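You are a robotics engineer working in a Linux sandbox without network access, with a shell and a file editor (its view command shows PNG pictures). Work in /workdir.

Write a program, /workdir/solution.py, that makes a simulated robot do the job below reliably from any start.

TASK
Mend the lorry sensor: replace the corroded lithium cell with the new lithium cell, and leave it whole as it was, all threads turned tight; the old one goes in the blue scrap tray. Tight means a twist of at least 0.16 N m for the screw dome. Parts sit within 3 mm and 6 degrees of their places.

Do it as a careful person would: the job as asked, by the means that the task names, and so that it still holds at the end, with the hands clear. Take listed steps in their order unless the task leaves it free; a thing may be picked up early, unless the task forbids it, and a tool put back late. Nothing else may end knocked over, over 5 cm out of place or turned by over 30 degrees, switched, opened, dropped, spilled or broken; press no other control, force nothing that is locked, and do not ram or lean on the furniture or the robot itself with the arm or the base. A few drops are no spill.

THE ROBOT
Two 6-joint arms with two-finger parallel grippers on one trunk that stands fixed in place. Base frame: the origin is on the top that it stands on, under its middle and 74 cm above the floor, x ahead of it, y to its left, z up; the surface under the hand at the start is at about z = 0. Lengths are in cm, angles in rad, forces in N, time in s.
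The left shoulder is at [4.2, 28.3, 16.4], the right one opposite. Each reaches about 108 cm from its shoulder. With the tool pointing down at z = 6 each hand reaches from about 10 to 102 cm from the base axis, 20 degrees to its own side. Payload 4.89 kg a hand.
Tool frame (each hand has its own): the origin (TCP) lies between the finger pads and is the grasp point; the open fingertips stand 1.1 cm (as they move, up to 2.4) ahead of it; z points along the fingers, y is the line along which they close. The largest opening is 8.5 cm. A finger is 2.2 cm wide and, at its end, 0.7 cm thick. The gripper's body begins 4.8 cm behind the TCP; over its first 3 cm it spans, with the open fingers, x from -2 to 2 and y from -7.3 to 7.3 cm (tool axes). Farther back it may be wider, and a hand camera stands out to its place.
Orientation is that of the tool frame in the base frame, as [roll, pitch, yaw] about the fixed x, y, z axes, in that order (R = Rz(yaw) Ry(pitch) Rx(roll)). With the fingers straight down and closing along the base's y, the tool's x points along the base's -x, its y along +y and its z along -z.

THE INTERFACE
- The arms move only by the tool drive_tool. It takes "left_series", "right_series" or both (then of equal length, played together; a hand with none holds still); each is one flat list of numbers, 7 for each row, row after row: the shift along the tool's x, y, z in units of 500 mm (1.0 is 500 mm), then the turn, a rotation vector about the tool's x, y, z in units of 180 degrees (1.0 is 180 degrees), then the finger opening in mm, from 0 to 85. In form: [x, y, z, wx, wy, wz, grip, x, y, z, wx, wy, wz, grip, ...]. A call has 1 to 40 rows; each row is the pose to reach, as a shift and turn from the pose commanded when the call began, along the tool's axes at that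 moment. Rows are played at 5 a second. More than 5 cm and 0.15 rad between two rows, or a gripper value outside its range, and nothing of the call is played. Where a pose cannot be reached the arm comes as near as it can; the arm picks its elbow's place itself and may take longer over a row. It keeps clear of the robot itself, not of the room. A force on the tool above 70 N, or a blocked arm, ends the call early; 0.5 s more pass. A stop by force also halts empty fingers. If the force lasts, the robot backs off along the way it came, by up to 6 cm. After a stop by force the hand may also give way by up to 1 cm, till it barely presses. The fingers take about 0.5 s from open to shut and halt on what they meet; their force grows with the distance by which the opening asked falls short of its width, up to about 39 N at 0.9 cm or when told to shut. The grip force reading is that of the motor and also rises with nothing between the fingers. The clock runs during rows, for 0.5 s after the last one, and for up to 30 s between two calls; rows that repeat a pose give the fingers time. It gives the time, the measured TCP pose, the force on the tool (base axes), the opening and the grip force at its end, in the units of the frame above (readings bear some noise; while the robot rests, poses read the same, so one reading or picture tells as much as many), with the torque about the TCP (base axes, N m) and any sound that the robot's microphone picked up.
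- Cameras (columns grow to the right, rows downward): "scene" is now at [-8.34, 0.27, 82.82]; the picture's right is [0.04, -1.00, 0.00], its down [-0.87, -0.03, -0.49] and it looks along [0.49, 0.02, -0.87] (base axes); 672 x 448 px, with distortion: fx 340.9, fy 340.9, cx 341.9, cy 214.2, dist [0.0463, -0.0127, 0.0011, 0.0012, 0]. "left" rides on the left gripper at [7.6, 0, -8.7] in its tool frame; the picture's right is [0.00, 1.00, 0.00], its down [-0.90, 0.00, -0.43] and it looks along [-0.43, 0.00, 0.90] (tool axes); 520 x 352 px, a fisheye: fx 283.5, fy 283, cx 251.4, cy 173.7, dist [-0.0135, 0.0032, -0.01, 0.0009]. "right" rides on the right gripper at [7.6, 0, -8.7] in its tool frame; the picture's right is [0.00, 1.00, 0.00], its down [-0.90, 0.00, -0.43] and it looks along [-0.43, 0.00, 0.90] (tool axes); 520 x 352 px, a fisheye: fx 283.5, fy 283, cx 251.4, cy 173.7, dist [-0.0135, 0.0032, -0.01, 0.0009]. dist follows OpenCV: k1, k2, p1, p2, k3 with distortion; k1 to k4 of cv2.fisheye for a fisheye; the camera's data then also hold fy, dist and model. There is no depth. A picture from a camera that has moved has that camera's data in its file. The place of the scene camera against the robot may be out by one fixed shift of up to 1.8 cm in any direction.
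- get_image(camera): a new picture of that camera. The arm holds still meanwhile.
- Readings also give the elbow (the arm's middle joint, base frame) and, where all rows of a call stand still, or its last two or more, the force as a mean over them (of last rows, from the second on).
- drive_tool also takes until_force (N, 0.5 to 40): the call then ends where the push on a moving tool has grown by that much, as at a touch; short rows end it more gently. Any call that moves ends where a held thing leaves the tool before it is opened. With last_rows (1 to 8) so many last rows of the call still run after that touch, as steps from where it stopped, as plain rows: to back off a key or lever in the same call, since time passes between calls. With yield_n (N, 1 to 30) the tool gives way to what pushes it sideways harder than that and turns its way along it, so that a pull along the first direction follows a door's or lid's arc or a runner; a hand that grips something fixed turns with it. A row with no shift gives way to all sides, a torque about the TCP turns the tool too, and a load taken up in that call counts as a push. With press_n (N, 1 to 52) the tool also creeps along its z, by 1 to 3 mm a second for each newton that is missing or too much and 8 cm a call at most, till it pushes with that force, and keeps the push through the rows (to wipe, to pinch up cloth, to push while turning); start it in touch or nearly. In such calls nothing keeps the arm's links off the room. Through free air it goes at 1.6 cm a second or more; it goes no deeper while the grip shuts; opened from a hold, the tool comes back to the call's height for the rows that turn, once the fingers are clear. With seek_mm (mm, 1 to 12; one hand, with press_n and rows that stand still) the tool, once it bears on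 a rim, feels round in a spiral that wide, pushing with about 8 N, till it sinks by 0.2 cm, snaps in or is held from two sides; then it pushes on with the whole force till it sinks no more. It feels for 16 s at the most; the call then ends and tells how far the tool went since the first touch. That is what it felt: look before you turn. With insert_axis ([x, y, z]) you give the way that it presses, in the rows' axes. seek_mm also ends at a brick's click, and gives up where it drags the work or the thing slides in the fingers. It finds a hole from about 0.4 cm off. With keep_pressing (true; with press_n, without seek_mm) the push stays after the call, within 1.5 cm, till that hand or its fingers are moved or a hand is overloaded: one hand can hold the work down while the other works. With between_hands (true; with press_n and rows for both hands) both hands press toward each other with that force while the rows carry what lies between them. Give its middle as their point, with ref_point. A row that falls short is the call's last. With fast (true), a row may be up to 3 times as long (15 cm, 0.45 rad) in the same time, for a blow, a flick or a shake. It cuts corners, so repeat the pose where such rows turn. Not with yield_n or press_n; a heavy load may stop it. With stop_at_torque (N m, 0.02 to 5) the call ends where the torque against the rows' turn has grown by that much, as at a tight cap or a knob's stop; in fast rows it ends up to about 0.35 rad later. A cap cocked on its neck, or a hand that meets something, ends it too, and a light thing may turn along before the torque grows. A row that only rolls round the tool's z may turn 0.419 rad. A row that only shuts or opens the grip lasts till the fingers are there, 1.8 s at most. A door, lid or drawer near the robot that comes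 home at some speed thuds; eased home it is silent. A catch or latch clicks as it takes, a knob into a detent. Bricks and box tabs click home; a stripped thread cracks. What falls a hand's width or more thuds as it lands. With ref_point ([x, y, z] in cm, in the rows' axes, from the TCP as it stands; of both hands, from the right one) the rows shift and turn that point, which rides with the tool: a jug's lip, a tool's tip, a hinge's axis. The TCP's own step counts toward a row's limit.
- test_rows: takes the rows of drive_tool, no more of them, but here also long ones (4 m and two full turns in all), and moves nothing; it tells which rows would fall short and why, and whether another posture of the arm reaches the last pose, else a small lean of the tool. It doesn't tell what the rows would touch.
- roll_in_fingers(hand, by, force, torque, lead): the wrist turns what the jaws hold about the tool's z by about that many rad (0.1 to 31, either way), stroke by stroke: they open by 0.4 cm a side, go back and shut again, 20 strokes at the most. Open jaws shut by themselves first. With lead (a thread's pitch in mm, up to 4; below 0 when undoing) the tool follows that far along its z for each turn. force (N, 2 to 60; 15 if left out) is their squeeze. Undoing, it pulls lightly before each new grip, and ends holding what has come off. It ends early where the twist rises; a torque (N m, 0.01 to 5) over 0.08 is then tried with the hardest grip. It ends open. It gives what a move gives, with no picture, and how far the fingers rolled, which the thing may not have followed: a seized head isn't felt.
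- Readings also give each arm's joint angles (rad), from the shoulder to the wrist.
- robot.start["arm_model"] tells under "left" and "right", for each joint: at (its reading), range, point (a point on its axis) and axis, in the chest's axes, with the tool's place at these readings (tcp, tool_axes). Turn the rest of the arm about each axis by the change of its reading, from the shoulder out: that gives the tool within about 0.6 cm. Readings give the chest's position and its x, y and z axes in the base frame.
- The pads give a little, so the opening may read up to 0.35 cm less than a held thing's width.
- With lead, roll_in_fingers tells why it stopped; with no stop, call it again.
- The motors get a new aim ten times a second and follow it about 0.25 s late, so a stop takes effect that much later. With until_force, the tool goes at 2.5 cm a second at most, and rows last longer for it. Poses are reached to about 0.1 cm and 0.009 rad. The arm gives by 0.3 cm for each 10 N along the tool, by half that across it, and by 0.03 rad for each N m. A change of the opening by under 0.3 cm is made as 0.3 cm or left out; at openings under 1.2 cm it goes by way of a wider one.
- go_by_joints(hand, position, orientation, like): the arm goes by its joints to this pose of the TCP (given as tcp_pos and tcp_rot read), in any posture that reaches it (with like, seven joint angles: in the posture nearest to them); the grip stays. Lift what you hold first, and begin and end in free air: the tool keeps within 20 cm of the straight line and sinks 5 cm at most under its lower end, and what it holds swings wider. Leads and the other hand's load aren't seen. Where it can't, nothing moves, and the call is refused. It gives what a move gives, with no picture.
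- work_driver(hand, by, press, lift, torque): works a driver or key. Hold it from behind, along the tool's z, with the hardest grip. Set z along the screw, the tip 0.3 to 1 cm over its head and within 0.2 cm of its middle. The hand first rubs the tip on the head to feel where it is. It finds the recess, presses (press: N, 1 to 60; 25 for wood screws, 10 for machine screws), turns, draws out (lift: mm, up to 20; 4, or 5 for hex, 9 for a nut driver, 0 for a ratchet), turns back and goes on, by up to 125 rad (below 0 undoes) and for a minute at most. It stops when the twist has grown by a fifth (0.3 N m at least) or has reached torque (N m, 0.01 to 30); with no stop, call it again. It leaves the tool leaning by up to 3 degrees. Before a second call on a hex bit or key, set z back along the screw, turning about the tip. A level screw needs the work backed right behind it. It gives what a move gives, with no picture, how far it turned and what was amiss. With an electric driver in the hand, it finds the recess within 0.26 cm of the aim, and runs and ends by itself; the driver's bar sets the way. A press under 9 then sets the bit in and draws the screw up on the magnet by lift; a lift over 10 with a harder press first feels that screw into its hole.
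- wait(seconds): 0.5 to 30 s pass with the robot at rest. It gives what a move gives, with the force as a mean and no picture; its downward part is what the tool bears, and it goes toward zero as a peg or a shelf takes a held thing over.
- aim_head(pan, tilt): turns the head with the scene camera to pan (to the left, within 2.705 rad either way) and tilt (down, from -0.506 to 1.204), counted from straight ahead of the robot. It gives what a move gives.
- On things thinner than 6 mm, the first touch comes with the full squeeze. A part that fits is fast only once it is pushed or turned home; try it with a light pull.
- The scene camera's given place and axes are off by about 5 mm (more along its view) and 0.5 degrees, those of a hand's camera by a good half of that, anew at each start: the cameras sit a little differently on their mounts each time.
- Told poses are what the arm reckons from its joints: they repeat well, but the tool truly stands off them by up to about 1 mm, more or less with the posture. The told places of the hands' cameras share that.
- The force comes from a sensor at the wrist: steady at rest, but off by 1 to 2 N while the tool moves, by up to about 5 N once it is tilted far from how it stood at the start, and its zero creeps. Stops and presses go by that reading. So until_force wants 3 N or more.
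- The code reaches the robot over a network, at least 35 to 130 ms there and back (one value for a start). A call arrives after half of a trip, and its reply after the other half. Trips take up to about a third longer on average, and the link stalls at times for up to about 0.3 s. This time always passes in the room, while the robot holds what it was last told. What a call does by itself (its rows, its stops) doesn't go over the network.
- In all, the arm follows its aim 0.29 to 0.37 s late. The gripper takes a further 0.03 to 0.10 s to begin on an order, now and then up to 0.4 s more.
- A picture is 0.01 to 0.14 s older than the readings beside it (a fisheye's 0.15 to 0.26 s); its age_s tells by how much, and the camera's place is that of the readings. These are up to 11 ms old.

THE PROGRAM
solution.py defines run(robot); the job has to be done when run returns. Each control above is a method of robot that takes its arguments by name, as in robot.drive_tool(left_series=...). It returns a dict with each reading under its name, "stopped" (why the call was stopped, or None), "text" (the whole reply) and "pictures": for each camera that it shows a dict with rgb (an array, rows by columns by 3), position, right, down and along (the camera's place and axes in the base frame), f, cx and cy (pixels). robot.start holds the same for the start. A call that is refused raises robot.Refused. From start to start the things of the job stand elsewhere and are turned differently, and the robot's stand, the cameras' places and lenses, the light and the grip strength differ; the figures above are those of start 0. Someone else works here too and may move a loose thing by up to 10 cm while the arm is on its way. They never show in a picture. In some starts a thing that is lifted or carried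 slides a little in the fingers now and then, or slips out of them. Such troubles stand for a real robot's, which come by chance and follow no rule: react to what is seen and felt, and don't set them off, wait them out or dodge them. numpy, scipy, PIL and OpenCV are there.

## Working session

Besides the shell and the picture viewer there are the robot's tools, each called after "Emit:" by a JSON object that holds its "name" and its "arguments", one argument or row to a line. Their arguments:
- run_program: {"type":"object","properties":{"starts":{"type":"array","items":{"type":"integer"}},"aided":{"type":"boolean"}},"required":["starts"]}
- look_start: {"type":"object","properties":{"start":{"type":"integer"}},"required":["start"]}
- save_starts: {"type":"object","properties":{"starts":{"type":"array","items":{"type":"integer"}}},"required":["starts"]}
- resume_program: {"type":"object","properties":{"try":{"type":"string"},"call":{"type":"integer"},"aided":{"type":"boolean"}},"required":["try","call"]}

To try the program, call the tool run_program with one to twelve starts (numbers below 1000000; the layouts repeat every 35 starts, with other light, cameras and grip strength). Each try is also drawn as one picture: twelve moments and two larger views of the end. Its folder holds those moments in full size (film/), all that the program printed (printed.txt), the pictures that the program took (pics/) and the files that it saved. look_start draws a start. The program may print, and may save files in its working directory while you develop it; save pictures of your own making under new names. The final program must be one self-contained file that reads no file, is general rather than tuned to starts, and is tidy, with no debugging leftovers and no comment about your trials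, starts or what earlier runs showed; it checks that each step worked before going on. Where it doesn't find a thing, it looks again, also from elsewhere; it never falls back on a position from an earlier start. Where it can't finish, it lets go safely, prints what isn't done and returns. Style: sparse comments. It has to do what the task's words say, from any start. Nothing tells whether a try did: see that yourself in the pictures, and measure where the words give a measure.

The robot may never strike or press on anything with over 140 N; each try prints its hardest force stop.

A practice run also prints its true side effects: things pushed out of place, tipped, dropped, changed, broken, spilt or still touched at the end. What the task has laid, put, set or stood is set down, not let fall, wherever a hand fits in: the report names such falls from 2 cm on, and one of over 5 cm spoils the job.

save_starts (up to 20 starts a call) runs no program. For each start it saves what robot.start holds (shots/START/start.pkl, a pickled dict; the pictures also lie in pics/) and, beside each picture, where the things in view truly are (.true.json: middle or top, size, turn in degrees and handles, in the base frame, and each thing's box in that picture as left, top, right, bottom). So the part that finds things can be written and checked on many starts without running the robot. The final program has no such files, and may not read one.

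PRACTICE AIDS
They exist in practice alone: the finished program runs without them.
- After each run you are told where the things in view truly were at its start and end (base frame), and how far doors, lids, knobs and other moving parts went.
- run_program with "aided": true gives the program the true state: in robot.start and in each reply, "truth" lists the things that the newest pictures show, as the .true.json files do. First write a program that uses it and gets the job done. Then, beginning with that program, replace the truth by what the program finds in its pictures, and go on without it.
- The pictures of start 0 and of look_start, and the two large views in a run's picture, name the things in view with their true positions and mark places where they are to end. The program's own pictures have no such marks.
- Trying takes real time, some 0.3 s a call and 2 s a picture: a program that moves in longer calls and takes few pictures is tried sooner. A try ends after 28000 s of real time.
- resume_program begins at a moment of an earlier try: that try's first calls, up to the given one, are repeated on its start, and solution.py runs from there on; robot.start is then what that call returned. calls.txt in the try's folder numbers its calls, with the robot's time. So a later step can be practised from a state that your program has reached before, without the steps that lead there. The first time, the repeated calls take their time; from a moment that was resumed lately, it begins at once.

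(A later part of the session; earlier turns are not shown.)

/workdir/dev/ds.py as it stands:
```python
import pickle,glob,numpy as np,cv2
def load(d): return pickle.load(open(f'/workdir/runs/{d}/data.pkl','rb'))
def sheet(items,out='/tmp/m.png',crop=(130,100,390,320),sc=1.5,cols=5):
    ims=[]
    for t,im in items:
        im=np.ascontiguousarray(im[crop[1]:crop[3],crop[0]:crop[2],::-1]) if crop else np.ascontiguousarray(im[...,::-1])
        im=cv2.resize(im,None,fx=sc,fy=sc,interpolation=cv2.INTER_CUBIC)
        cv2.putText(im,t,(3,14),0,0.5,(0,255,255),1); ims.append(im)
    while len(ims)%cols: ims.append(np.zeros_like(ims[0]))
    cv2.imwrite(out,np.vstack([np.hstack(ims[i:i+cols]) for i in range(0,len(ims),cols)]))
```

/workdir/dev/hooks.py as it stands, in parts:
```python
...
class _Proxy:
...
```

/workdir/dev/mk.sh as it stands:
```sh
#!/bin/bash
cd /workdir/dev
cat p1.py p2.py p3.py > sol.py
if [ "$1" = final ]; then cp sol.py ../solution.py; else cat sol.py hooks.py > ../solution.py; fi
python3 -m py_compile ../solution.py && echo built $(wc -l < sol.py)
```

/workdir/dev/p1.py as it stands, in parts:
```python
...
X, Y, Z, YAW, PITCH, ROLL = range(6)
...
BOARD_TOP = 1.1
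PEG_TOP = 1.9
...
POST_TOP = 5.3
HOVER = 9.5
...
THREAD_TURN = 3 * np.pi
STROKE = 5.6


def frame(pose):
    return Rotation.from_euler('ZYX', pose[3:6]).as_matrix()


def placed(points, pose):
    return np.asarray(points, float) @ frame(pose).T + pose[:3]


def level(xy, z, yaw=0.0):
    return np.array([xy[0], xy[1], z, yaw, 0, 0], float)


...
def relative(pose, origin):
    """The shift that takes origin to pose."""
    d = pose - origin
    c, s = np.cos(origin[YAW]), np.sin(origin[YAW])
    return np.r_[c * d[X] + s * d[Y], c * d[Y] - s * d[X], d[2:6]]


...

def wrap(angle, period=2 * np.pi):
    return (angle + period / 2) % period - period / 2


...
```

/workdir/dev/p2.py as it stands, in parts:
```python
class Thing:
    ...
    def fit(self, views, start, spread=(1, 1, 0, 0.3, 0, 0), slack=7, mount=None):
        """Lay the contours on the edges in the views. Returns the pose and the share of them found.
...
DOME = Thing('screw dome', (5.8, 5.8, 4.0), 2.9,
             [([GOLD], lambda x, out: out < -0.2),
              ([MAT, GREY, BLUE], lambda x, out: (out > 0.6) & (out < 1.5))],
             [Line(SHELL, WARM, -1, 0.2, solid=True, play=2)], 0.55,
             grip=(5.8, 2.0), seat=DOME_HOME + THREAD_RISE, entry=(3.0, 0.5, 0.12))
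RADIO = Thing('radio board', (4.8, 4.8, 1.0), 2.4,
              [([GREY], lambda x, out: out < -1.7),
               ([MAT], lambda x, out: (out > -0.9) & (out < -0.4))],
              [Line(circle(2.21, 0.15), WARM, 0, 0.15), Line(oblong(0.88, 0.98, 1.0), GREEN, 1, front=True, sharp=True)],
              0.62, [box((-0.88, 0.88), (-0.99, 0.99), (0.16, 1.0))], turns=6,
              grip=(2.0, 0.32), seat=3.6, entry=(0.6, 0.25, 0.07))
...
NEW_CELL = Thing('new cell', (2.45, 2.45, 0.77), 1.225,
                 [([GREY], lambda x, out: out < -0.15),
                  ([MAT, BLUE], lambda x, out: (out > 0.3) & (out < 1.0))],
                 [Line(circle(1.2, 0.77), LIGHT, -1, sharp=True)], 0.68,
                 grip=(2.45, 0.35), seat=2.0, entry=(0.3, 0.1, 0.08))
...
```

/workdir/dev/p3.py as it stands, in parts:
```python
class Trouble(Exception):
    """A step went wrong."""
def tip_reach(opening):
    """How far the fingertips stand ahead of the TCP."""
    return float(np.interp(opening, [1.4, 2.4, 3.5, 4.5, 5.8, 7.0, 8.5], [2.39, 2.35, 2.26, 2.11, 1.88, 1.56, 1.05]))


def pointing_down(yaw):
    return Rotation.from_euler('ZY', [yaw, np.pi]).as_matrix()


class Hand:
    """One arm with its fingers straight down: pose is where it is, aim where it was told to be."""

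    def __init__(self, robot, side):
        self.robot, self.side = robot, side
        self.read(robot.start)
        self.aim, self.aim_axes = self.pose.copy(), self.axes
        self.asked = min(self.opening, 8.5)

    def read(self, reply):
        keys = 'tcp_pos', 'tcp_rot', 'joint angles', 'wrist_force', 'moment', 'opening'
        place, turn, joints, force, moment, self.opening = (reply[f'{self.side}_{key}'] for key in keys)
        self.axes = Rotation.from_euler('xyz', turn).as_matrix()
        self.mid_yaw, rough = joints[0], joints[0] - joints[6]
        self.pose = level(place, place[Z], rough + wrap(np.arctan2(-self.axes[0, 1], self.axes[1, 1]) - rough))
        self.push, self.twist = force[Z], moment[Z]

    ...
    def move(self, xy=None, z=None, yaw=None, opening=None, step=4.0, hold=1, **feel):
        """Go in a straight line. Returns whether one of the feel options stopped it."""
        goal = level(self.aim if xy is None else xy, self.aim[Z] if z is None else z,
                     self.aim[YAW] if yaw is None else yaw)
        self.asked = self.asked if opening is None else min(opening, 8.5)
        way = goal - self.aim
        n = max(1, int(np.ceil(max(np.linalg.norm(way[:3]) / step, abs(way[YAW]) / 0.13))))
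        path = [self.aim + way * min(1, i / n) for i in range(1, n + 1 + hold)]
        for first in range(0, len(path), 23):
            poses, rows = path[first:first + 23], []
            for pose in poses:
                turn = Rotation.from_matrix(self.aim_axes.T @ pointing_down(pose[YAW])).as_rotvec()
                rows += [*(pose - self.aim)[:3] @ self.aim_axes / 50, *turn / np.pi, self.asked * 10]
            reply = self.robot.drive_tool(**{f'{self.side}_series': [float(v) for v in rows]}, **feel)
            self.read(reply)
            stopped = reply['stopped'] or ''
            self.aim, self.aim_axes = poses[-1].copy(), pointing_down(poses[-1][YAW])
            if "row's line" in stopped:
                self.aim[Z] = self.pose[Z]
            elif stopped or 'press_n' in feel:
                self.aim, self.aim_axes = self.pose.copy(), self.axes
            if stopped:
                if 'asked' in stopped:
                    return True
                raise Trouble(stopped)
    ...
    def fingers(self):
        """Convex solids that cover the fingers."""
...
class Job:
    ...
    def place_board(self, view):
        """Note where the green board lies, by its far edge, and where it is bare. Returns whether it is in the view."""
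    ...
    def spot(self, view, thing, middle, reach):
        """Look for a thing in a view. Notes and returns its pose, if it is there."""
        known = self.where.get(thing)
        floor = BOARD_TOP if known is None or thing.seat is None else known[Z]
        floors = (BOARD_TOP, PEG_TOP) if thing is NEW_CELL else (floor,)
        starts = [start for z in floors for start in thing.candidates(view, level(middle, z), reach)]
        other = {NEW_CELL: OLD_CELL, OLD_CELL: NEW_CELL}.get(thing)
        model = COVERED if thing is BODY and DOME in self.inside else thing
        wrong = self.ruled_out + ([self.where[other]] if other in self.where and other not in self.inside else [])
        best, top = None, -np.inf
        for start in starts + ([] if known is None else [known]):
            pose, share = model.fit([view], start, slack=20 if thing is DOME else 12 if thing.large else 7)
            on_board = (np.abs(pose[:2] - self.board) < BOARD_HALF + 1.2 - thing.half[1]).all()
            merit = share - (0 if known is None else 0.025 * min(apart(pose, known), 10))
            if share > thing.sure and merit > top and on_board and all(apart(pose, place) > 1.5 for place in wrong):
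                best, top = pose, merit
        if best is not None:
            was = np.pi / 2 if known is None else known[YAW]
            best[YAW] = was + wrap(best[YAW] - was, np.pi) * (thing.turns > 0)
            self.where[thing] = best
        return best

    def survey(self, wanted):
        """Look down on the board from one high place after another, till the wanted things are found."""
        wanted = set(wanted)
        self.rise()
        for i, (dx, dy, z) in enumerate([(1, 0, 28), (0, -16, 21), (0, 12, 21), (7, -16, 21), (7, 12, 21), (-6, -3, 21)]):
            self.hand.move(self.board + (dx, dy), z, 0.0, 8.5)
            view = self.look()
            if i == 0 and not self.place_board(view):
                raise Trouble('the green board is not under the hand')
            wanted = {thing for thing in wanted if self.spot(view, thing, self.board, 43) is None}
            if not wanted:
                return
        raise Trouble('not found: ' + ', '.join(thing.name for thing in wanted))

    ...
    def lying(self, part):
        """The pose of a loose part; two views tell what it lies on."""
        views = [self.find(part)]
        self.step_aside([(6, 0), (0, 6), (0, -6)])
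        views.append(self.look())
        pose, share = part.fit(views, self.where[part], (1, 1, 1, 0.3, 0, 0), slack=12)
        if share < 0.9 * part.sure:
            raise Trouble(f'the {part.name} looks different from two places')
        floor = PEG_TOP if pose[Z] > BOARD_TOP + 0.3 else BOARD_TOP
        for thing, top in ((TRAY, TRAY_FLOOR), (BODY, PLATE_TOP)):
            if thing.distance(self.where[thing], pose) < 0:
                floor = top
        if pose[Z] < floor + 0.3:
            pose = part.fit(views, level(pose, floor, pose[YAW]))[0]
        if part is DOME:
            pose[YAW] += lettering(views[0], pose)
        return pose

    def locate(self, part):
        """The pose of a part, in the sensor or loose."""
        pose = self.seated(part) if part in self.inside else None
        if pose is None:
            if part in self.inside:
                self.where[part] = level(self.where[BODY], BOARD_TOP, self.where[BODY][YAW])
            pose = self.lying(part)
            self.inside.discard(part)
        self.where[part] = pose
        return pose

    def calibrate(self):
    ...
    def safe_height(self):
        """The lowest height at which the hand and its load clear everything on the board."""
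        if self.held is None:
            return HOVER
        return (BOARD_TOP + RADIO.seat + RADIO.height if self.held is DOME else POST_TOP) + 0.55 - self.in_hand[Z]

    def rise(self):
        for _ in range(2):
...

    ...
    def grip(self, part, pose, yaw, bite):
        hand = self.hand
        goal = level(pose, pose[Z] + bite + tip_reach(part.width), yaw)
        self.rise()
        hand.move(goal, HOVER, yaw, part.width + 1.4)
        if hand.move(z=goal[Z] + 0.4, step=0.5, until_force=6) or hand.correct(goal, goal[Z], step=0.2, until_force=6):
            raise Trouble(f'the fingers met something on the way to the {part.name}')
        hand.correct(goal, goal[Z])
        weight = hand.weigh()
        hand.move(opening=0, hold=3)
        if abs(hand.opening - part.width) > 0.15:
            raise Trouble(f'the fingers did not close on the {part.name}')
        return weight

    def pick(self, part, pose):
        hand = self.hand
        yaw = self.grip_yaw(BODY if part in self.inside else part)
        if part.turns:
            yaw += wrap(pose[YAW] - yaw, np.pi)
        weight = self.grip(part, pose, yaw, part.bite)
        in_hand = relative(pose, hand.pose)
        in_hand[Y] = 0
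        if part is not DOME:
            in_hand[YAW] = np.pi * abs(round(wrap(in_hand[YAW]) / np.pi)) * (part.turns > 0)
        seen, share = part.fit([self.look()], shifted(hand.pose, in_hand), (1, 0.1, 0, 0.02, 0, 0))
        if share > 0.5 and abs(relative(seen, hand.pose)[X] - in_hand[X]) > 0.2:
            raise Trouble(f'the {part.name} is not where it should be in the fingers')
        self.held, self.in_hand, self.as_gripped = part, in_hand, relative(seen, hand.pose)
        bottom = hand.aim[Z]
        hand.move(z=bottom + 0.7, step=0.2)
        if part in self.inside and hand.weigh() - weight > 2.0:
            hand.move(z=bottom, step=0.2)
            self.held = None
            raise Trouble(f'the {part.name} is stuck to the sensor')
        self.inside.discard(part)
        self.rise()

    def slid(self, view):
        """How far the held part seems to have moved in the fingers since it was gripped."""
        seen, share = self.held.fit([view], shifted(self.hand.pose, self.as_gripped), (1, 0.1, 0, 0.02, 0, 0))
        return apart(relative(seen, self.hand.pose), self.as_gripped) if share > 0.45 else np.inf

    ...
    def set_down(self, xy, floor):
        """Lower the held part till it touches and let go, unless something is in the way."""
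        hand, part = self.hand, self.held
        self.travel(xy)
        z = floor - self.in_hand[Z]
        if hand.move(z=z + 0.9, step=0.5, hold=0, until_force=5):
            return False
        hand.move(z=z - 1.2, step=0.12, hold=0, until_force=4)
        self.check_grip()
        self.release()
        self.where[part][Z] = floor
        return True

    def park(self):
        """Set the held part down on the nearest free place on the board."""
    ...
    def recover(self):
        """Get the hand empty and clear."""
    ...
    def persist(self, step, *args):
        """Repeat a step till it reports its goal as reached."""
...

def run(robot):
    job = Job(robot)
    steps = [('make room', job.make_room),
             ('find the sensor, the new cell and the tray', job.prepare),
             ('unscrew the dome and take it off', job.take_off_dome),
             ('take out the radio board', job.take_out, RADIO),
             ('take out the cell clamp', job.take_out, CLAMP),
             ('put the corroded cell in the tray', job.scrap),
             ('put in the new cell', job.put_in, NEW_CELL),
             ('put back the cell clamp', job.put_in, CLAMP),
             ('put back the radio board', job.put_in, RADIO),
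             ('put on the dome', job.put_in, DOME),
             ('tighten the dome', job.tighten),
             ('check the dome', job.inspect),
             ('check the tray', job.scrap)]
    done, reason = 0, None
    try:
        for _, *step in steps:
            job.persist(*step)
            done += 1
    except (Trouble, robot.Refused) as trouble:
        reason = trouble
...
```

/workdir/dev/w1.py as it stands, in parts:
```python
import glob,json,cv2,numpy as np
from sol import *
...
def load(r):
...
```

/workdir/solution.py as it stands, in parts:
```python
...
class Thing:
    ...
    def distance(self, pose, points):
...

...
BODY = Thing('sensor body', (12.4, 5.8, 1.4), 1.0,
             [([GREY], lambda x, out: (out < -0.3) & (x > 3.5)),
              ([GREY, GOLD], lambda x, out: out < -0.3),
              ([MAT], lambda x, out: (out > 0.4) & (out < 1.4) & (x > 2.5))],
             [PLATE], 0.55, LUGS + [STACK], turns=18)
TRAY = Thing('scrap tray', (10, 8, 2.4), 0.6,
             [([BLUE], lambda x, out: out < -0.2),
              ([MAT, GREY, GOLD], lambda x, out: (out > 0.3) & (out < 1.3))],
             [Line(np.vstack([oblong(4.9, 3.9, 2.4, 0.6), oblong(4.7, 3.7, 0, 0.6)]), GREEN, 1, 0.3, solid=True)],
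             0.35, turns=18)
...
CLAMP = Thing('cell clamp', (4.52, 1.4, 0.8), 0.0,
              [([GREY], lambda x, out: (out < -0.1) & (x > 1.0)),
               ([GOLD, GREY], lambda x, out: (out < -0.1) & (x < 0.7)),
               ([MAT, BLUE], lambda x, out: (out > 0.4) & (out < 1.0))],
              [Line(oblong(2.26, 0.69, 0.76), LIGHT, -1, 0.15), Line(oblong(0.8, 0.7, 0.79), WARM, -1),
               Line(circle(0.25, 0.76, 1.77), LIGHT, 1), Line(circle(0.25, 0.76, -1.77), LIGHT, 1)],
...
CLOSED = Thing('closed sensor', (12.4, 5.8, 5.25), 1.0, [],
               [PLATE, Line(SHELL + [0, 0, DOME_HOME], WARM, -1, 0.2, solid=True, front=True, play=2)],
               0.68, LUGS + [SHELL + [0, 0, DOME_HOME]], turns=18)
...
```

```bash
cd /workdir/dev; cat ed.py; cp p1.py p1.bak3; cp p2.py p2.bak3; cp p3.py p3.bak3; python3 - <<'E'
def sub(f,a,b):
    s=open(f).read(); assert s.count(a)==1,(s.count(a),a); open(f,'w').write(s.replace(a,b))
sub('p1.py',"STROKE = 5.6\n","STROKE = 5.6\nASKEW = (1, 1, 0.7, 0.3, 0.2, 0.2)\n")
f='p3.py'
sub(f,'''def pointing_down(yaw):
    return Rotation.from_euler('ZY', [yaw, np.pi]).as_matrix()
''','''def pointing_down(pose):
    return frame(pose) * (-1, 1, -1)
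''')
sub(f,'''    """One arm with its fingers straight down: pose is where it is, aim where it was told to be."""''',
'''    """One arm with its fingers down: pose is where it is, aim where it was told to be, lean its pitch and roll."""''')
sub(f,'''        self.robot, self.side = robot, side
''','''        self.robot, self.side, self.lean = robot, side, np.zeros(2)
''')
sub(f,'''        self.pose = level(place, place[Z], rough + wrap(np.arctan2(-self.axes[0, 1], self.axes[1, 1]) - rough))
''','''        self.pose = np.r_[place, rough + wrap(np.arctan2(-self.axes[Y, X], -self.axes[X, X]) - rough), self.lean]
''')
sub(f,'''        self.asked = self.asked if opening is None else min(opening, 8.5)
''','''        goal[PITCH:] = self.lean
        self.asked = self.asked if opening is None else min(opening, 8.5)
''')
sub(f,"abs(way[YAW]) / 0.13","np.abs(way[YAW:]).sum() / 0.13")
sub(f,"pointing_down(pose[YAW])","pointing_down(pose)")
sub(f,"pointing_down(poses[-1][YAW])","pointing_down(poses[-1])")
sub(f,'''        floor = BOARD_TOP if known is None or thing.seat is None else known[Z]
        floors = (BOARD_TOP, PEG_TOP) if thing is NEW_CELL else (floor,)
''','''        floors = {BOARD_TOP, PEG_TOP if thing is NEW_CELL else BOARD_TOP, BOARD_TOP if known is None else known[Z]}
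''')
sub(f,'''            on_board = ''','''            if thing.seat and 0.28 < share < thing.sure:  # it may lean on something
                pose, share = thing.fit([view], pose, ASKEW)
                pose[PITCH:], share = 0, (share - 0.15) * (pose[Z] > BOARD_TOP + 0.15)
            on_board = ''')
sub(f,'''        if share < 0.9 * part.sure:
            raise''','''        leaning, more = part.fit(views, self.where[part], ASKEW, slack=12)
        if more > max(share + 0.15, part.sure) and np.hypot(*leaning[PITCH:]) > 0.1:
            return leaning
        if share < 0.9 * part.sure:
            raise''')
sub(f,'''        self.where[part] = pose
        return pose
''','''        self.where[part] = level(pose, pose[Z], pose[YAW])
        return pose
''')
sub(f,'''        """The lowest height at which the hand and its load clear everything on the board."""
        if self.held is None:
            return HOVER
        return (BOARD_TOP + RADIO.seat + RADIO.height if self.held is DOME else POST_TOP) + 0.55 - self.in_hand[Z]
''','''        """The lowest height at which the hand and its load clear everything, even if the load sinks in the fingers."""
        if self.held is None:
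            return HOVER
        top = BOARD_TOP + RADIO.seat + RADIO.height if self.held is DOME else POST_TOP
        return top + 0.1 + self.held.height - self.held.bite - self.in_hand[Z]
''')
sub(f,'''        self.rise()
        self.hand.move(xy, self.safe_height()''','''        self.rise()
        self.hand.lean = np.zeros(2)
        self.hand.move(xy, self.safe_height()''')
sub(f,'''        goal = level(pose, pose[Z] + bite + tip_reach(part.width), yaw)
        self.rise()
''','''        goal = np.r_[placed((0, 0, bite + tip_reach(part.width)), pose), yaw, 0, 0]
        self.rise()
        axes = frame(pose) @ frame(level((0, 0), 0, yaw - pose[YAW]))
        hand.lean = Rotation.from_matrix(axes).as_euler('ZYX')[1:].clip(-0.4, 0.4)
''')
sub(f,'''        in_hand = relative(pose, hand.pose)
''','''        if pose[PITCH:].any():
            self.held, self.in_hand = part, level((0, 0), -part.bite - tip_reach(part.width), pose[YAW] - yaw)
            raise Trouble(f'the {part.name} does not lie flat')
        in_hand = relative(pose, hand.pose)
''')
sub(f,"hand.move(z=z + 0.9, step=0.5","hand.move(z=z + 0.4 + part.height - part.bite, step=0.5")
E
./mk.sh; sed -n 250,266p ../runs/031_start322/calls.txt
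```

```text
def sub(f,a,b,n=1):
    s=open(f).read(); assert s.count(a)==n,(a,s.count(a))
    open(f,'w').write(s.replace(a,b))
def between(f,a,b,new):
    s=open(f).read(); i=s.index(a); j=s.index(b,i); open(f,'w').write(s[:i]+new+s[j:])
built 986
250 361.9 s get_image
251 364.8 s drive_tool
252 364.8 s get_image
253 367.2 s drive_tool
254 367.3 s get_image
255 371.3 s drive_tool
256 371.4 s get_image
257 376.8 s drive_tool
258 378.0 s drive_tool
259 378.1 s get_image
260 383.3 s drive_tool
261 384.6 s drive_tool
262 384.6 s get_image
263 386.3 s drive_tool
264 386.4 s get_image
265 388.1 s drive_tool
266 388.1 s get_image
```

```bash
cd /workdir/dev; python3 - <<'E'
from ed import *
sub('p1.py','''def wrap(''','''def tilt(pose):
    return float(np.hypot(*pose[PITCH:]))


def wrap(''')
sub('p3.py',"np.hypot(*leaning[PITCH:]) > 0.1","tilt(leaning) > 0.1")
sub('p3.py',"if pose[PITCH:].any():","if tilt(pose) > 0.1:")
E
./mk.sh; python3 - <<'E'
from w1 import *
V=load('031_start322')
mount=np.zeros(6)
j=Job.__new__(Job); j.place_board(V[0]); print(j.board)
st=[level(V[2].tcp,1.1,y) for y in np.arange(0,3.14,0.2)]
b=max((CLOSED.fit([V[1]],s,slack=12) for s in st),key=lambda r:r[1])[0]
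print(CLOSED.fit(V[1:8],b,(5,5,0,1,0,0),12,mount),repr(mount.round(5).tolist()))
open('/tmp/t322.py','w').write(f'''
def run(robot):
    r = _Proxy(robot)
    robot.start['pictures'] = robot.get_image(camera='right')['pictures']
    job = Job(r); job.mount = np.array({mount.tolist()}); job.board = np.array({j.board.tolist()})
    job.inside = {{CLAMP, NEW_CELL}}
    try:
        job.survey([BODY, TRAY]); job.survey([DOME])
        job.where[RADIO] = level(job.where[BODY], BOARD_TOP); job.inside.add(RADIO)
        job.persist(job.put_in, RADIO); job.persist(job.put_in, DOME); job.persist(job.tighten); job.persist(job.inspect); job.persist(job.finish)
        print('done')
    finally:
        _pk.dump(_DATA, open('data.pkl', 'wb'))
''')
E
cat /tmp/t322.py >> ../solution.py
```

```text
built 990
[31.5  12.25]
(array([26.53,  1.75,  1.1 ,  1.56,  0.  ,  0.  ]), 0.8414115646258503) [-0.309, -0.18392, 0.61223, 0.00324, -0.00369, -0.00022]
```

Emit:
{"name": "resume_program", "arguments": {
  "try": "031_start322",
  "call": 259,
  "aided": true
}}

```text
start 322: the program crashed; ended at 487 s after 82 calls; force stops 0; side effects: lorry dome is still touched; picture: runs/032_start322/film.png
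truly, at the start (base frame, cm): lorry sensor body middle [26.4, 1.7, 3.2], turned -91.0 degrees; new lithium cell middle [37.0, -3.6, 2.3], turned -89.0 degrees; screw dome middle [26.4, 1.7, 4.4], turned -91.0 degrees; blue scrap tray top [29.2, -14.8, 1.5], turned -89.0 degrees; lorry sensor leaflet middle [59.5, 16.0, 13.3], turned -89.0 degrees; green parts board middle [30.8, 11.3, 1.0], turned -89.0 degrees
truly, at the end (base frame, cm): lorry sensor body middle [26.5, 1.8, 3.2], turned -90.0 degrees; new lithium cell middle [26.5, 1.8, 3.5], turned -89.0 degrees; cell clamp middle [26.5, 1.8, 4.3], turned -89.0 degrees; round radio board middle [31.1, 6.8, 2.3], turned -131.0 degrees; screw dome middle [35.5, 3.9, 3.1], turned -180.0 degrees; corroded lithium cell middle [29.1, -14.5, 1.9], turned -90.0 degrees; blue scrap tray top [29.2, -14.7, 1.5], turned -89.0 degrees; green parts board middle [30.8, 11.3, 0.9], turned -89.0 degrees; scrap tray middle [29.2, -14.7, 2.3], turned -89.0 degrees; lorry sensor leaflet middle [59.5, 16.0, 13.3], turned -89.0 degrees
t=408 TROUBLE the fingers met something on the way to the radio board
t=417 TROUBLE the fingers met something on the way to the radio board
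Traceback (most recent call last):
  File "solution.py", line 1075, in run
    job.persist(job.put_in, RADIO); job.persist(job.put_in, DOME); job.persist(job.tighten); job.persist(job.inspect); job.persist(job.finish)
    ~~~~~~~~~~~^^^^^^^^^^^^^^^^^^^
  File "solution.py", line 814, in persist
    raise Trouble(reason)
<run_path>.Trouble: the fingers met something on the way to the radio board
```

```bash
cd /workdir/dev; cut -c1-200 ../runs/032_start322/log.txt | head -60
```

```text
   0.0  > survey [sensor body,scrap tray]
 381.6   = spot view0 sensor body [31.  11.5] 43 -> [26.43  2.    1.1   1.57]
 381.6       shares 0.79 0.59 0.60
 381.6   = spot view0 scrap tray [31.  11.5] 43 -> [ 29.11 -14.38   1.1    1.59]
 381.6       shares 0.81 0.72
 381.6  > survey [screw dome]
 383.4   = spot view1 screw dome [31.   11.25] 43 -> [35.33  4.12  1.1   1.57]
 383.4       shares 0.85 0.44 0.67 0.48 0.45 0.57
 383.4  > put_in radio board
 383.4   > locate radio board
 386.9     = spot view2 sensor body [26.43  2.    1.1   1.57] 12 -> [26.33  1.74  1.1   1.57]
 386.9         shares 0.86 0.84
 386.9    = find sensor body -> view2
 386.9      fit radio board [view2] [26.33  1.74  4.7   1.57] -> [26.27  1.63  4.7   1.69] 0.04
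 393.6      fit radio board [view3] [26.33  1.74  4.7   1.57] -> [26.19  1.95  4.7   1.58] 0.12
 400.1     = spot view4 radio board [26.33  1.74  1.1   1.57] 12 -> [30.83  6.94  1.54  0.84]
 400.1         shares 0.47 0.96 0.50 0.95 0.66 0.67 0.41 0.61
 402.7     = spot view5 radio board [30.83  6.94  1.54  0.84] 12 -> [30.84  6.87  1.72  0.86]
 402.7         shares 0.99 0.47 0.99 1.00 0.49 0.99 0.66 0.66 0.50 0.99
 402.7    = find radio board -> view5
 404.9      fit radio board [view5,view6] [30.84  6.87  1.72  0.86] -> [31.1   6.86  1.71  0.85] 0.37
 404.9      fit radio board [view5,view6] [30.84  6.87  1.72  0.86] -> [30.83  6.86  1.75  0.86] 0.94
 404.9   > pick radio board [30.83  6.86  1.75  0.86]
 408.5        #18 {'until_force': 6} [31.63, 6.85, 7.53] y0.85 F [1.5, -1.3, 2.4] M -0.08 op 3.4 stopped in row 6 (right hand): TOUCH's line,  
 408.5     !! TROUBLE the fingers met something on the way to the radio board [31.63  6.85  7.53  0.85] 
 408.5  > recover
 409.6  > put_in radio board
 409.6   > locate radio board
 411.2     = spot view7 radio board [30.83  6.86  1.75  0.86] 12 -> [30.81  6.88  1.76  0.85]
 411.2         shares 0.98 0.43 0.97 0.65 0.99 0.47 1.00 0.64 0.49 0.99
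 411.2    = find radio board -> view7
 413.7      fit radio board [view7,view8] [30.81  6.88  1.76  0.85] -> [31.07  6.85  1.81  0.82] 0.37
 413.7      fit radio board [view7,view8] [30.81  6.88  1.76  0.85] -> [30.82  6.89  1.7   0.85] 0.91
 413.7   > pick radio board [30.82  6.89  1.7   0.85]
 417.3        #25 {'until_force': 6} [31.58, 6.87, 7.52] y0.85 F [0.9, -0.6, 2.4] M -0.05 op 3.4 stopped in row 6 (right hand): TOUCH's line,  
 417.3     !! TROUBLE the fingers met something on the way to the radio board [31.58  6.87  7.52  0.85] 
 417.3  > recover
 418.3  > put_in radio board
 418.3   > locate radio board
 420.0     = spot view9 radio board [30.82  6.89  1.7   0.85] 12 -> [30.85  6.92  1.68  0.84]
 420.0         shares 1.00 0.46 0.99 0.66 0.99 0.47 0.99 0.67 0.48 0.99
 420.0    = find radio board -> view9
 422.4      fit radio board [view9,view10] [30.85  6.92  1.68  0.84] -> [31.08  6.87  1.72  0.82] 0.35
 422.4      fit radio board [view9,view10] [30.85  6.92  1.68  0.84] -> [30.85  6.91  1.64  0.84] 0.85
 422.4   > pick radio board [30.85  6.91  1.64  0.84]
 426.0        #32 {'until_force': 6} [31.66, 6.87, 7.56] y0.84 F [1.0, -1.1, 2.9] M -0.05 op 3.4 stopped in row 6 (right hand): TOUCH's line,  
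 426.0     !! TROUBLE the fingers met something on the way to the radio board [31.66  6.87  7.56  0.84] 
 426.0  > recover
 427.0  > put_in radio board
 427.0   > locate radio board
 428.6     = spot view11 radio board [30.85  6.91  1.64  0.84] 12 -> [30.83  6.91  1.7   0.85]
 428.6         shares 0.99 0.43 0.98 0.66 0.99 0.50 0.99 0.65 0.51 0.99
 428.6    = find radio board -> view11
 431.1      fit radio board [view11,view12] [30.83  6.91  1.7   0.85] -> [31.07  6.86  1.81  0.82] 0.39
 431.1      fit radio board [view11,view12] [30.83  6.91  1.7   0.85] -> [30.82  6.89  1.73  0.85] 0.93
 431.1   > pick radio board [30.82  6.89  1.73  0.85]
 434.7        #39 {'until_force': 6} [31.6, 6.87, 7.53] y0.85 F [0.2, -1.1, 2.7] M -0.06 op 3.4 stopped in row 6 (right hand): TOUCH's line,  
 434.7     !! TROUBLE the fingers met something on the way to the radio board [31.6   6.87  7.53  0.85] 
 434.7  > recover
 435.7  > put_in radio board
```

View /workdir/runs/032_start322/film.png

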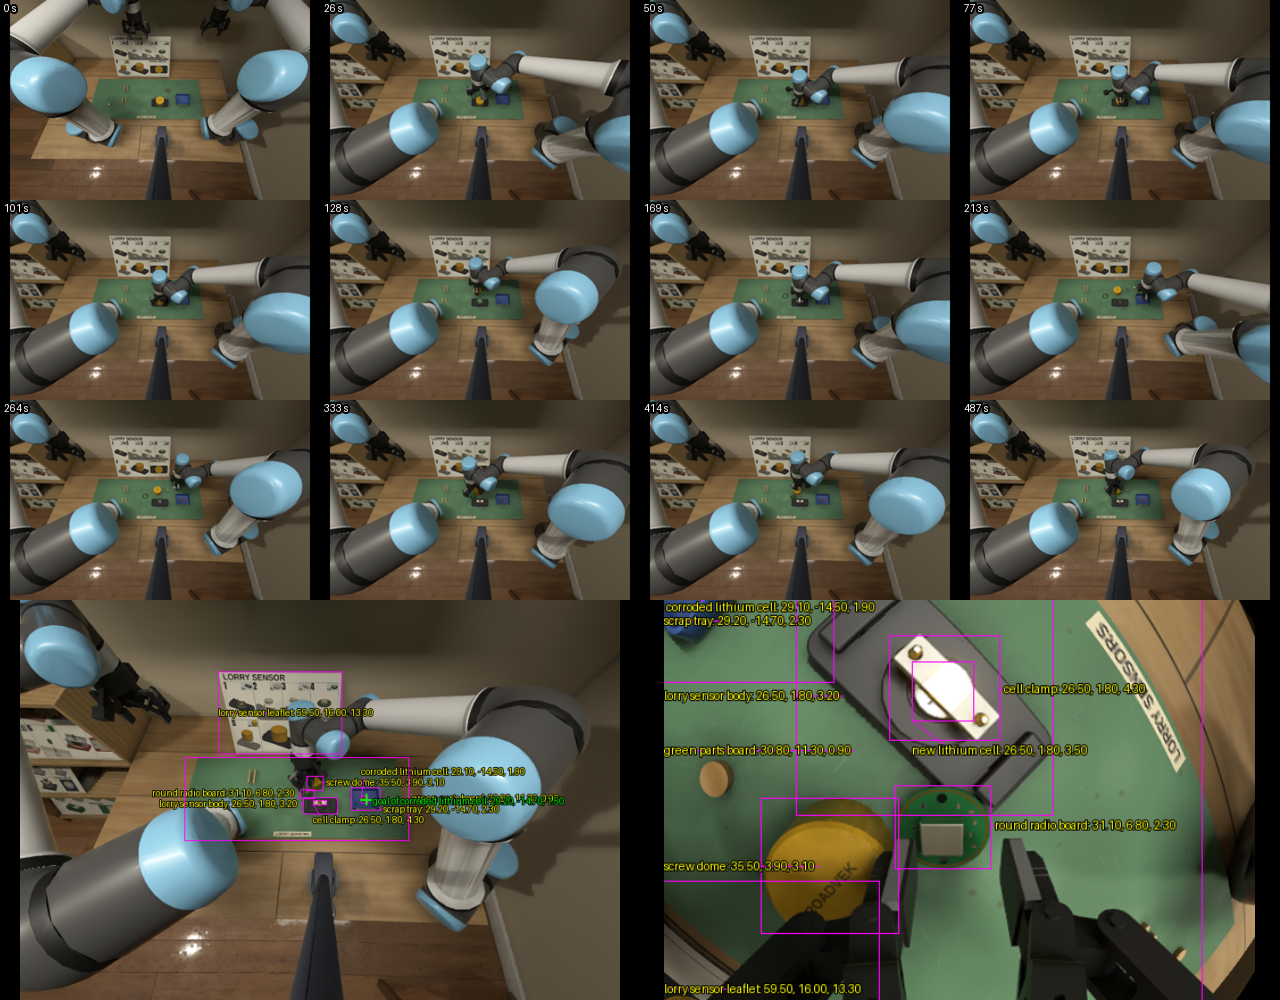

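```bash
cd /workdir/dev; python3 - <<'E'
from ed import *
sub('p3.py','''        weight = self.grip(part, pose, yaw, part.bite)
''','''        try:
            weight = self.grip(part, pose, yaw, part.bite)
        except Trouble:
            self.clear_way(part)
            raise
''')
sub('p3.py','''    def slid(self''','''    def clear_way(self, part):
        """Move the loose dome aside if it stands too close to a part for the fingers."""
        self.recover()
        if part is not DOME and DOME not in self.inside:
            pose = self.locate(DOME)
            if DOME.distance(pose, self.where[part]) < 4.5:
                self.pick(DOME, pose)
                self.park()

    def slid(self''')
E
./mk.sh; cat /tmp/t322.py >> ../solution.py
```

```text
built 1003
```

Emit:
{"name": "resume_program", "arguments": {
  "try": "031_start322",
  "call": 259,
  "aided": true
}}

```text
start 322: the program ran to its end; ended at 622 s after 153 calls; force stops 0; side effects: none; picture: runs/033_start322/film.png
truly, at the start (base frame, cm): lorry sensor body middle [26.4, 1.7, 3.2], turned -91.0 degrees; new lithium cell middle [37.0, -3.6, 2.3], turned -89.0 degrees; screw dome middle [26.4, 1.7, 4.4], turned -91.0 degrees; blue scrap tray top [29.2, -14.8, 1.5], turned -89.0 degrees; lorry sensor leaflet middle [59.5, 16.0, 13.3], turned -89.0 degrees; green parts board middle [30.8, 11.3, 1.0], turned -89.0 degrees
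truly, at the end (base frame, cm): lorry sensor body middle [26.2, 1.9, 3.2], turned -87.0 degrees; new lithium cell middle [26.2, 1.8, 3.5], turned -85.0 degrees; cell clamp middle [26.2, 1.9, 4.3], turned -86.0 degrees; round radio board middle [26.2, 1.8, 5.2], turned -87.0 degrees; screw dome middle [26.2, 1.9, 4.4], turned -85.0 degrees; corroded lithium cell middle [29.1, -14.5, 1.9], turned -90.0 degrees; blue scrap tray top [29.2, -14.7, 1.5], turned -89.0 degrees; green parts board middle [30.8, 11.3, 1.0], turned -89.0 degrees; scrap tray middle [29.2, -14.7, 2.3], turned -89.0 degrees; lorry sensor leaflet middle [59.5, 16.0, 13.3], turned -89.0 degrees
t=409 TROUBLE the fingers met something on the way to the radio board
t=463 TROUBLE the radio board does not lie flat
done
```

```bash
cd /workdir/dev; cat > sink.py <<'E'

# ---- fault injection (practice only): the dome is held lower than the program thinks
_S = dict(n=0, fake=0)
_g = Job.grip
def _g2(self, part, pose, yaw, bite):
    import sys
    if part is DOME and sys._getframe(1).f_code.co_name == 'pick':
        _S['n'] += 1
        if _S['n'] in (1, 2):
            _S['fake'] = 1.2 if _S['n'] == 1 else 1.0; bite += _S['fake']
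    return _g(self, part, pose, yaw, bite)
Job.grip = _g2
_r = Job.rise
def _r2(self):
    if self.held is DOME and _S['fake']:
        self.in_hand[Z] += _S['fake']; self.as_gripped[Z] += _S['fake']; _S['fake'] = 0; print('sunk')
    return _r(self)
Job.rise = _r2
E
./mk.sh; cat sink.py >> ../solution.py
```

```text
built 1003
```

Emit:
{"name": "run_program", "arguments": {
  "starts": [321,300,305,316],
  "aided": true
}}

```text
start 321: the program ran to its end; ended at 512 s after 353 calls; force stops 0; side effects: none; picture: runs/034_start321/film.png
truly, at the start (base frame, cm): lorry sensor body middle [25.6, 9.0, 3.2], turned -71.0 degrees; new lithium cell middle [37.7, -6.9, 2.3], turned -89.0 degrees; screw dome middle [25.6, 9.0, 4.4], turned -71.0 degrees; blue scrap tray top [29.9, -18.1, 1.5], turned -89.0 degrees; lorry sensor leaflet middle [59.8, 9.0, 13.3], turned -90.0 degrees; green parts board middle [31.5, 8.0, 1.0], turned -89.0 degrees; scrap tray middle [29.9, -18.1, 2.3], turned -89.0 degrees
truly, at the end (base frame, cm): lorry sensor body middle [25.5, 9.2, 3.2], turned -69.0 degrees; new lithium cell middle [25.5, 9.2, 3.5], turned -63.0 degrees; screw dome middle [25.5, 9.2, 4.4], turned -69.0 degrees; corroded lithium cell middle [30.0, -18.1, 1.9], turned -70.0 degrees; blue scrap tray top [30.0, -18.1, 1.5], turned -89.0 degrees; scrap tray middle [30.0, -18.1, 2.3], turned -89.0 degrees; green parts board middle [31.5, 8.0, 1.0], turned -89.0 degrees; lorry sensor leaflet middle [59.8, 9.0, 13.3], turned -90.0 degrees
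sunk
sunk
t=350 TROUBLE the screw dome has slid in the fingers
The sensor is mended, its dome tightened to 0.46 N m; the corroded cell is in the tray.
t=512 pics 75

start 300: the program ran to its end; ended at 489 s after 336 calls; force stops 0; side effects: none; picture: runs/034_start300/film.png
truly, at the start (base frame, cm): lorry sensor body middle [26.8, 0.6, 3.2], turned -119.0 degrees; new lithium cell middle [37.9, -8.2, 2.3], turned -90.0 degrees; screw dome middle [26.8, 0.6, 4.4], turned -119.0 degrees; blue scrap tray top [30.0, -19.2, 1.5], turned -90.0 degrees; lorry sensor leaflet middle [59.8, 4.0, 13.3], turned -90.0 degrees; scrap tray middle [30.0, -19.2, 2.3], turned -90.0 degrees; green parts board middle [31.8, 6.8, 1.0], turned -90.0 degrees
truly, at the end (base frame, cm): lorry sensor body middle [26.8, 0.6, 3.2], turned -117.0 degrees; new lithium cell middle [26.8, 0.6, 3.5], turned -117.0 degrees; screw dome middle [26.8, 0.6, 4.4], turned -118.0 degrees; corroded lithium cell middle [29.9, -19.1, 1.9], turned -119.0 degrees; blue scrap tray top [30.0, -19.2, 1.5], turned -90.0 degrees; scrap tray middle [30.0, -19.2, 2.3], turned -90.0 degrees; green parts board middle [31.8, 6.8, 1.0], turned -90.0 degrees; lorry sensor leaflet middle [59.8, 4.0, 13.3], turned -90.0 degrees
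sunk
sunk
t=339 TROUBLE the screw dome has slid in the fingers
The sensor is mended, its dome tightened to 0.46 N m; the corroded cell is in the tray.
t=489 pics 75

start 305: the program ran to its end; ended at 551 s after 355 calls; force stops 0; side effects: none; picture: runs/034_start305/film.png
truly, at the start (base frame, cm): lorry sensor body middle [29.8, 17.0, 3.2], turned -137.0 degrees; new lithium cell middle [39.0, -6.0, 2.3], turned -90.0 degrees; screw dome middle [29.8, 17.0, 4.4], turned -137.0 degrees; blue scrap tray top [31.0, -17.0, 1.5], turned -90.0 degrees; lorry sensor leaflet middle [59.8, 9.0, 13.3], turned -90.0 degrees; scrap tray middle [31.0, -17.0, 2.3], turned -90.0 degrees; green parts board middle [33.0, 9.0, 1.0], turned -90.0 degrees
truly, at the end (base frame, cm): lorry sensor body middle [29.9, 17.2, 3.2], turned -135.0 degrees; new lithium cell middle [29.9, 17.2, 3.5], turned -135.0 degrees; screw dome middle [29.9, 17.2, 4.4], turned -135.0 degrees; corroded lithium cell middle [31.1, -17.1, 1.9], turned -126.0 degrees; blue scrap tray top [31.0, -17.0, 1.5], turned -90.0 degrees; scrap tray middle [31.0, -17.0, 2.3], turned -90.0 degrees; green parts board middle [33.0, 9.0, 1.0], turned -90.0 degrees; lorry sensor leaflet middle [59.8, 9.0, 13.3], turned -90.0 degrees
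sunk
t=298 TROUBLE the cell clamp has slid in the fingers
sunk
t=397 TROUBLE the screw dome has slid in the fingers
The sensor is mended, its dome tightened to 0.44 N m; the corroded cell is in the tray.
t=550 pics 81

start 316: the program ran to its end; ended at 729 s after 503 calls; force stops 0; side effects: none; picture: runs/034_start316/film.png
truly, at the start (base frame, cm): lorry sensor body middle [38.8, 8.1, 3.2], turned -129.0 degrees; new lithium cell middle [36.9, -4.1, 2.3], turned -89.0 degrees; screw dome middle [38.8, 8.1, 4.4], turned -129.0 degrees; blue scrap tray top [29.1, -15.2, 1.5], turned -89.0 degrees; lorry sensor leaflet middle [59.8, 9.0, 13.3], turned -90.0 degrees; scrap tray middle [29.1, -15.2, 2.3], turned -89.0 degrees; green parts board middle [30.7, 10.8, 1.0], turned -89.0 degrees
truly, at the end (base frame, cm): lorry sensor body middle [38.8, 8.1, 3.2], turned -128.0 degrees; new lithium cell middle [38.9, 8.1, 3.5], turned -127.0 degrees; cell clamp middle [38.9, 8.1, 4.3], turned -128.0 degrees; round radio board middle [38.2, 7.6, 5.7], turned -129.0 degrees; screw dome middle [26.9, 7.5, 3.2], turned 152.0 degrees; corroded lithium cell middle [28.8, -15.2, 1.9], turned -128.0 degrees; blue scrap tray top [29.1, -15.2, 1.5], turned -89.0 degrees; green parts board middle [30.7, 10.8, 1.0], turned -89.0 degrees; scrap tray middle [29.1, -15.2, 2.3], turned -89.0 degrees; lorry sensor leaflet middle [59.8, 9.0, 13.3], turned -90.0 degrees
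sunk
t=303 TROUBLE stopped in row 8 (right hand): the held thing left the tool; the commanded pose is now the measured one
t=340 TROUBLE not found: radio board
t=406 TROUBLE not found: radio board
Stopped: not found: radio board. Not done: put back the radio board; put on the dome; tighten the dome; check the dome; check the tray.
t=729 pics 183
```

```bash
cd /workdir/dev; grep -n "TROUBLE" ../runs/034_start316/log.txt | head -3; awk '$1>285 && $1<345' ../runs/034_start316/log.txt | cut -c1-170 | head -50; python3 - <<'E'
import ds
D=ds.load('034_start316')
n=[i for i,d in enumerate(D) if d['t']>296][0]
print(n, D[n+3]['truth'].get('round radio board'))
ds.sheet([(str(i),D[i]['pic']['rgb']) for i in range(n,n+8)],crop=(110,70,410,330),sc=1.3,cols=4)
E
```

```text
257: 302.7     !! TROUBLE stopped in row 8 (right hand): the held thing left the tool; the commanded pose is now the measured one [38.68  7.97  8.84  0.9 ] 
288: 340.5       !! TROUBLE not found: radio board [24.98  7.48 21.02 -0.  ] 
341: 405.6       !! TROUBLE not found: radio board [24.97  7.44 20.96 -0.  ] 
 285.8     = spot view46 radio board [30.37 -1.06  1.1   0.91] 12 -> [30.37 -1.06  1.1   0.89]
 285.8         shares 0.60 0.66 0.98 0.95 0.61 0.62 0.70 0.67 0.97
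 285.8    = find radio board -> view46
 287.4      fit radio board [view46,view47] [30.37 -1.06  1.1   0.89] -> [30.37 -1.05  1.02  0.9 ] 0.97
 287.4      fit radio board [view46,view47] [30.37 -1.06  1.1   0.89] -> [30.38 -1.05  1.03  0.9 ] 0.96
 287.4      fit radio board [view46,view47] [30.37 -1.05  1.1   0.9 ] -> [30.36 -1.08  1.1   0.9 ] 0.94
 287.4   > pick radio board [30.36 -1.08  1.1   0.9 ]
 291.8        #205 {'until_force': 6} [30.24, -1.18, 4.24] y0.91 F [0.0, 0.0, 0.4] M 0.01 op 3.35  
 293.3        #206 {'until_force': 6} [30.32, -1.07, 3.74] y0.90 F [0.0, 0.3, -0.5] M 0.0 op 3.35  
 295.4     = weigh -> -0.00
 297.0        #209  [30.32, -1.07, 3.88] y0.90 F [-0.1, 0.1, -0.3] M 0.0 op 2.01  
 297.0    = grip radio board [30.36 -1.08  1.1   0.9 ] 0.90 0.32 -> -0.00
 297.0      fit radio board [view48] [30.33 -1.06  1.1   0.9 ] -> [30.36 -1.    1.1   0.9 ] 0.98
 298.7       #211  [30.3, -1.05, 4.55] y0.90 F [0.2, 0.2, -0.5] M -0.02 op 2.01  
 300.6       #212  [30.35, -1.08, 8.92] y0.90 F [0.0, 0.1, -0.9] M -0.01 op 2.01  
 300.6   > insert
 302.7        #213  [38.68, 7.97, 8.84] y0.90 F [-0.4, -0.1, -0.3] M 0.0 op 0.0 stopped in row 8 (right hand): the held thing left the tool; the comma 
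 302.7     !! TROUBLE stopped in row 8 (right hand): the held thing left the tool; the commanded pose is now the measured one [38.68  7.97  8.84  0.9 ] 
 302.7  > recover
 303.9      #214  [38.67, 7.96, 8.84] y0.90 F [-0.3, 0.0, -0.1] M 0.0 op 0.0  
 305.0      #215  [38.67, 7.94, 9.51] y0.90 F [0.6, 0.3, -0.6] M -0.01 op 0.0  
 306.6  > put_in radio board
 306.6   > locate radio board
 307.7     = spot view49 sensor body [38.83  7.98  1.1   0.9 ] 12 -> [38.84  8.    1.1   0.9 ]
 307.7         shares 0.96 0.95
 307.7    = find sensor body -> view49
 307.7      fit radio board [view49] [38.84  8.    4.7   0.9 ] -> [38.43  7.83  4.7   0.9 ] 0.36
 314.1      fit radio board [view50] [38.84  8.    4.7   0.9 ] -> [38.79  8.26  4.7   0.86] 0.20
 320.5     = spot view51 radio board [38.84  8.    1.1   0.9 ] 12 -> None
 320.5         shares
 320.5     > search radio board
 322.2      = spot view52 radio board [38.84  8.    1.1   0.9 ] 14 -> None
 322.2          shares 0.41
 324.0      = spot view53 radio board [38.84  8.    1.1   0.9 ] 14 -> None
 324.0          shares
 324.0      > survey [radio board]
 326.7       = spot view54 radio board [31.  10.5] 43 -> None
 326.7           shares 0.43 0.49 0.51 0.45 0.55 0.41 0.52 0.51 0.53 0.50 0.48 0.51
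 329.2       = spot view55 radio board [31.  10.5] 43 -> None
 329.2           shares 0.48 0.56 0.59 0.72 0.60 0.72 0.51 0.56 0.56 0.65 0.58 0.71
 332.1       = spot view56 radio board [31.  10.5] 43 -> None
 332.1           shares 0.53 0.41 0.53 0.53 0.52 0.51 0.52
 335.2       = spot view57 radio board [31.  10.5] 43 -> None
 335.2           shares 0.41 0.40 0.44 0.50 0.43 0.46 0.42 0.43 0.48
 338.1       = spot view58 radio board [31.  10.5] 43 -> None
 338.1           shares 0.46 0.44 0.44 0.46
 340.5       = spot view59 radio board [31.  10.5] 43 -> None
 340.5           shares 0.41 0.43 0.50 0.41 0.49 0.43 0.41 0.44
 340.5       !! TROUBLE not found: radio board [24.98  7.48 21.02 -0.  ] 
 340.5  > recover
48 {'name': 'round radio board', 'centre': [38.2, 7.6, 5.7], 'size': [4.7, 4.8, 1.1], 'yaw': -129.0, 'tilt': 12, 'foot_top_z': [4.5, 6.8]}
```

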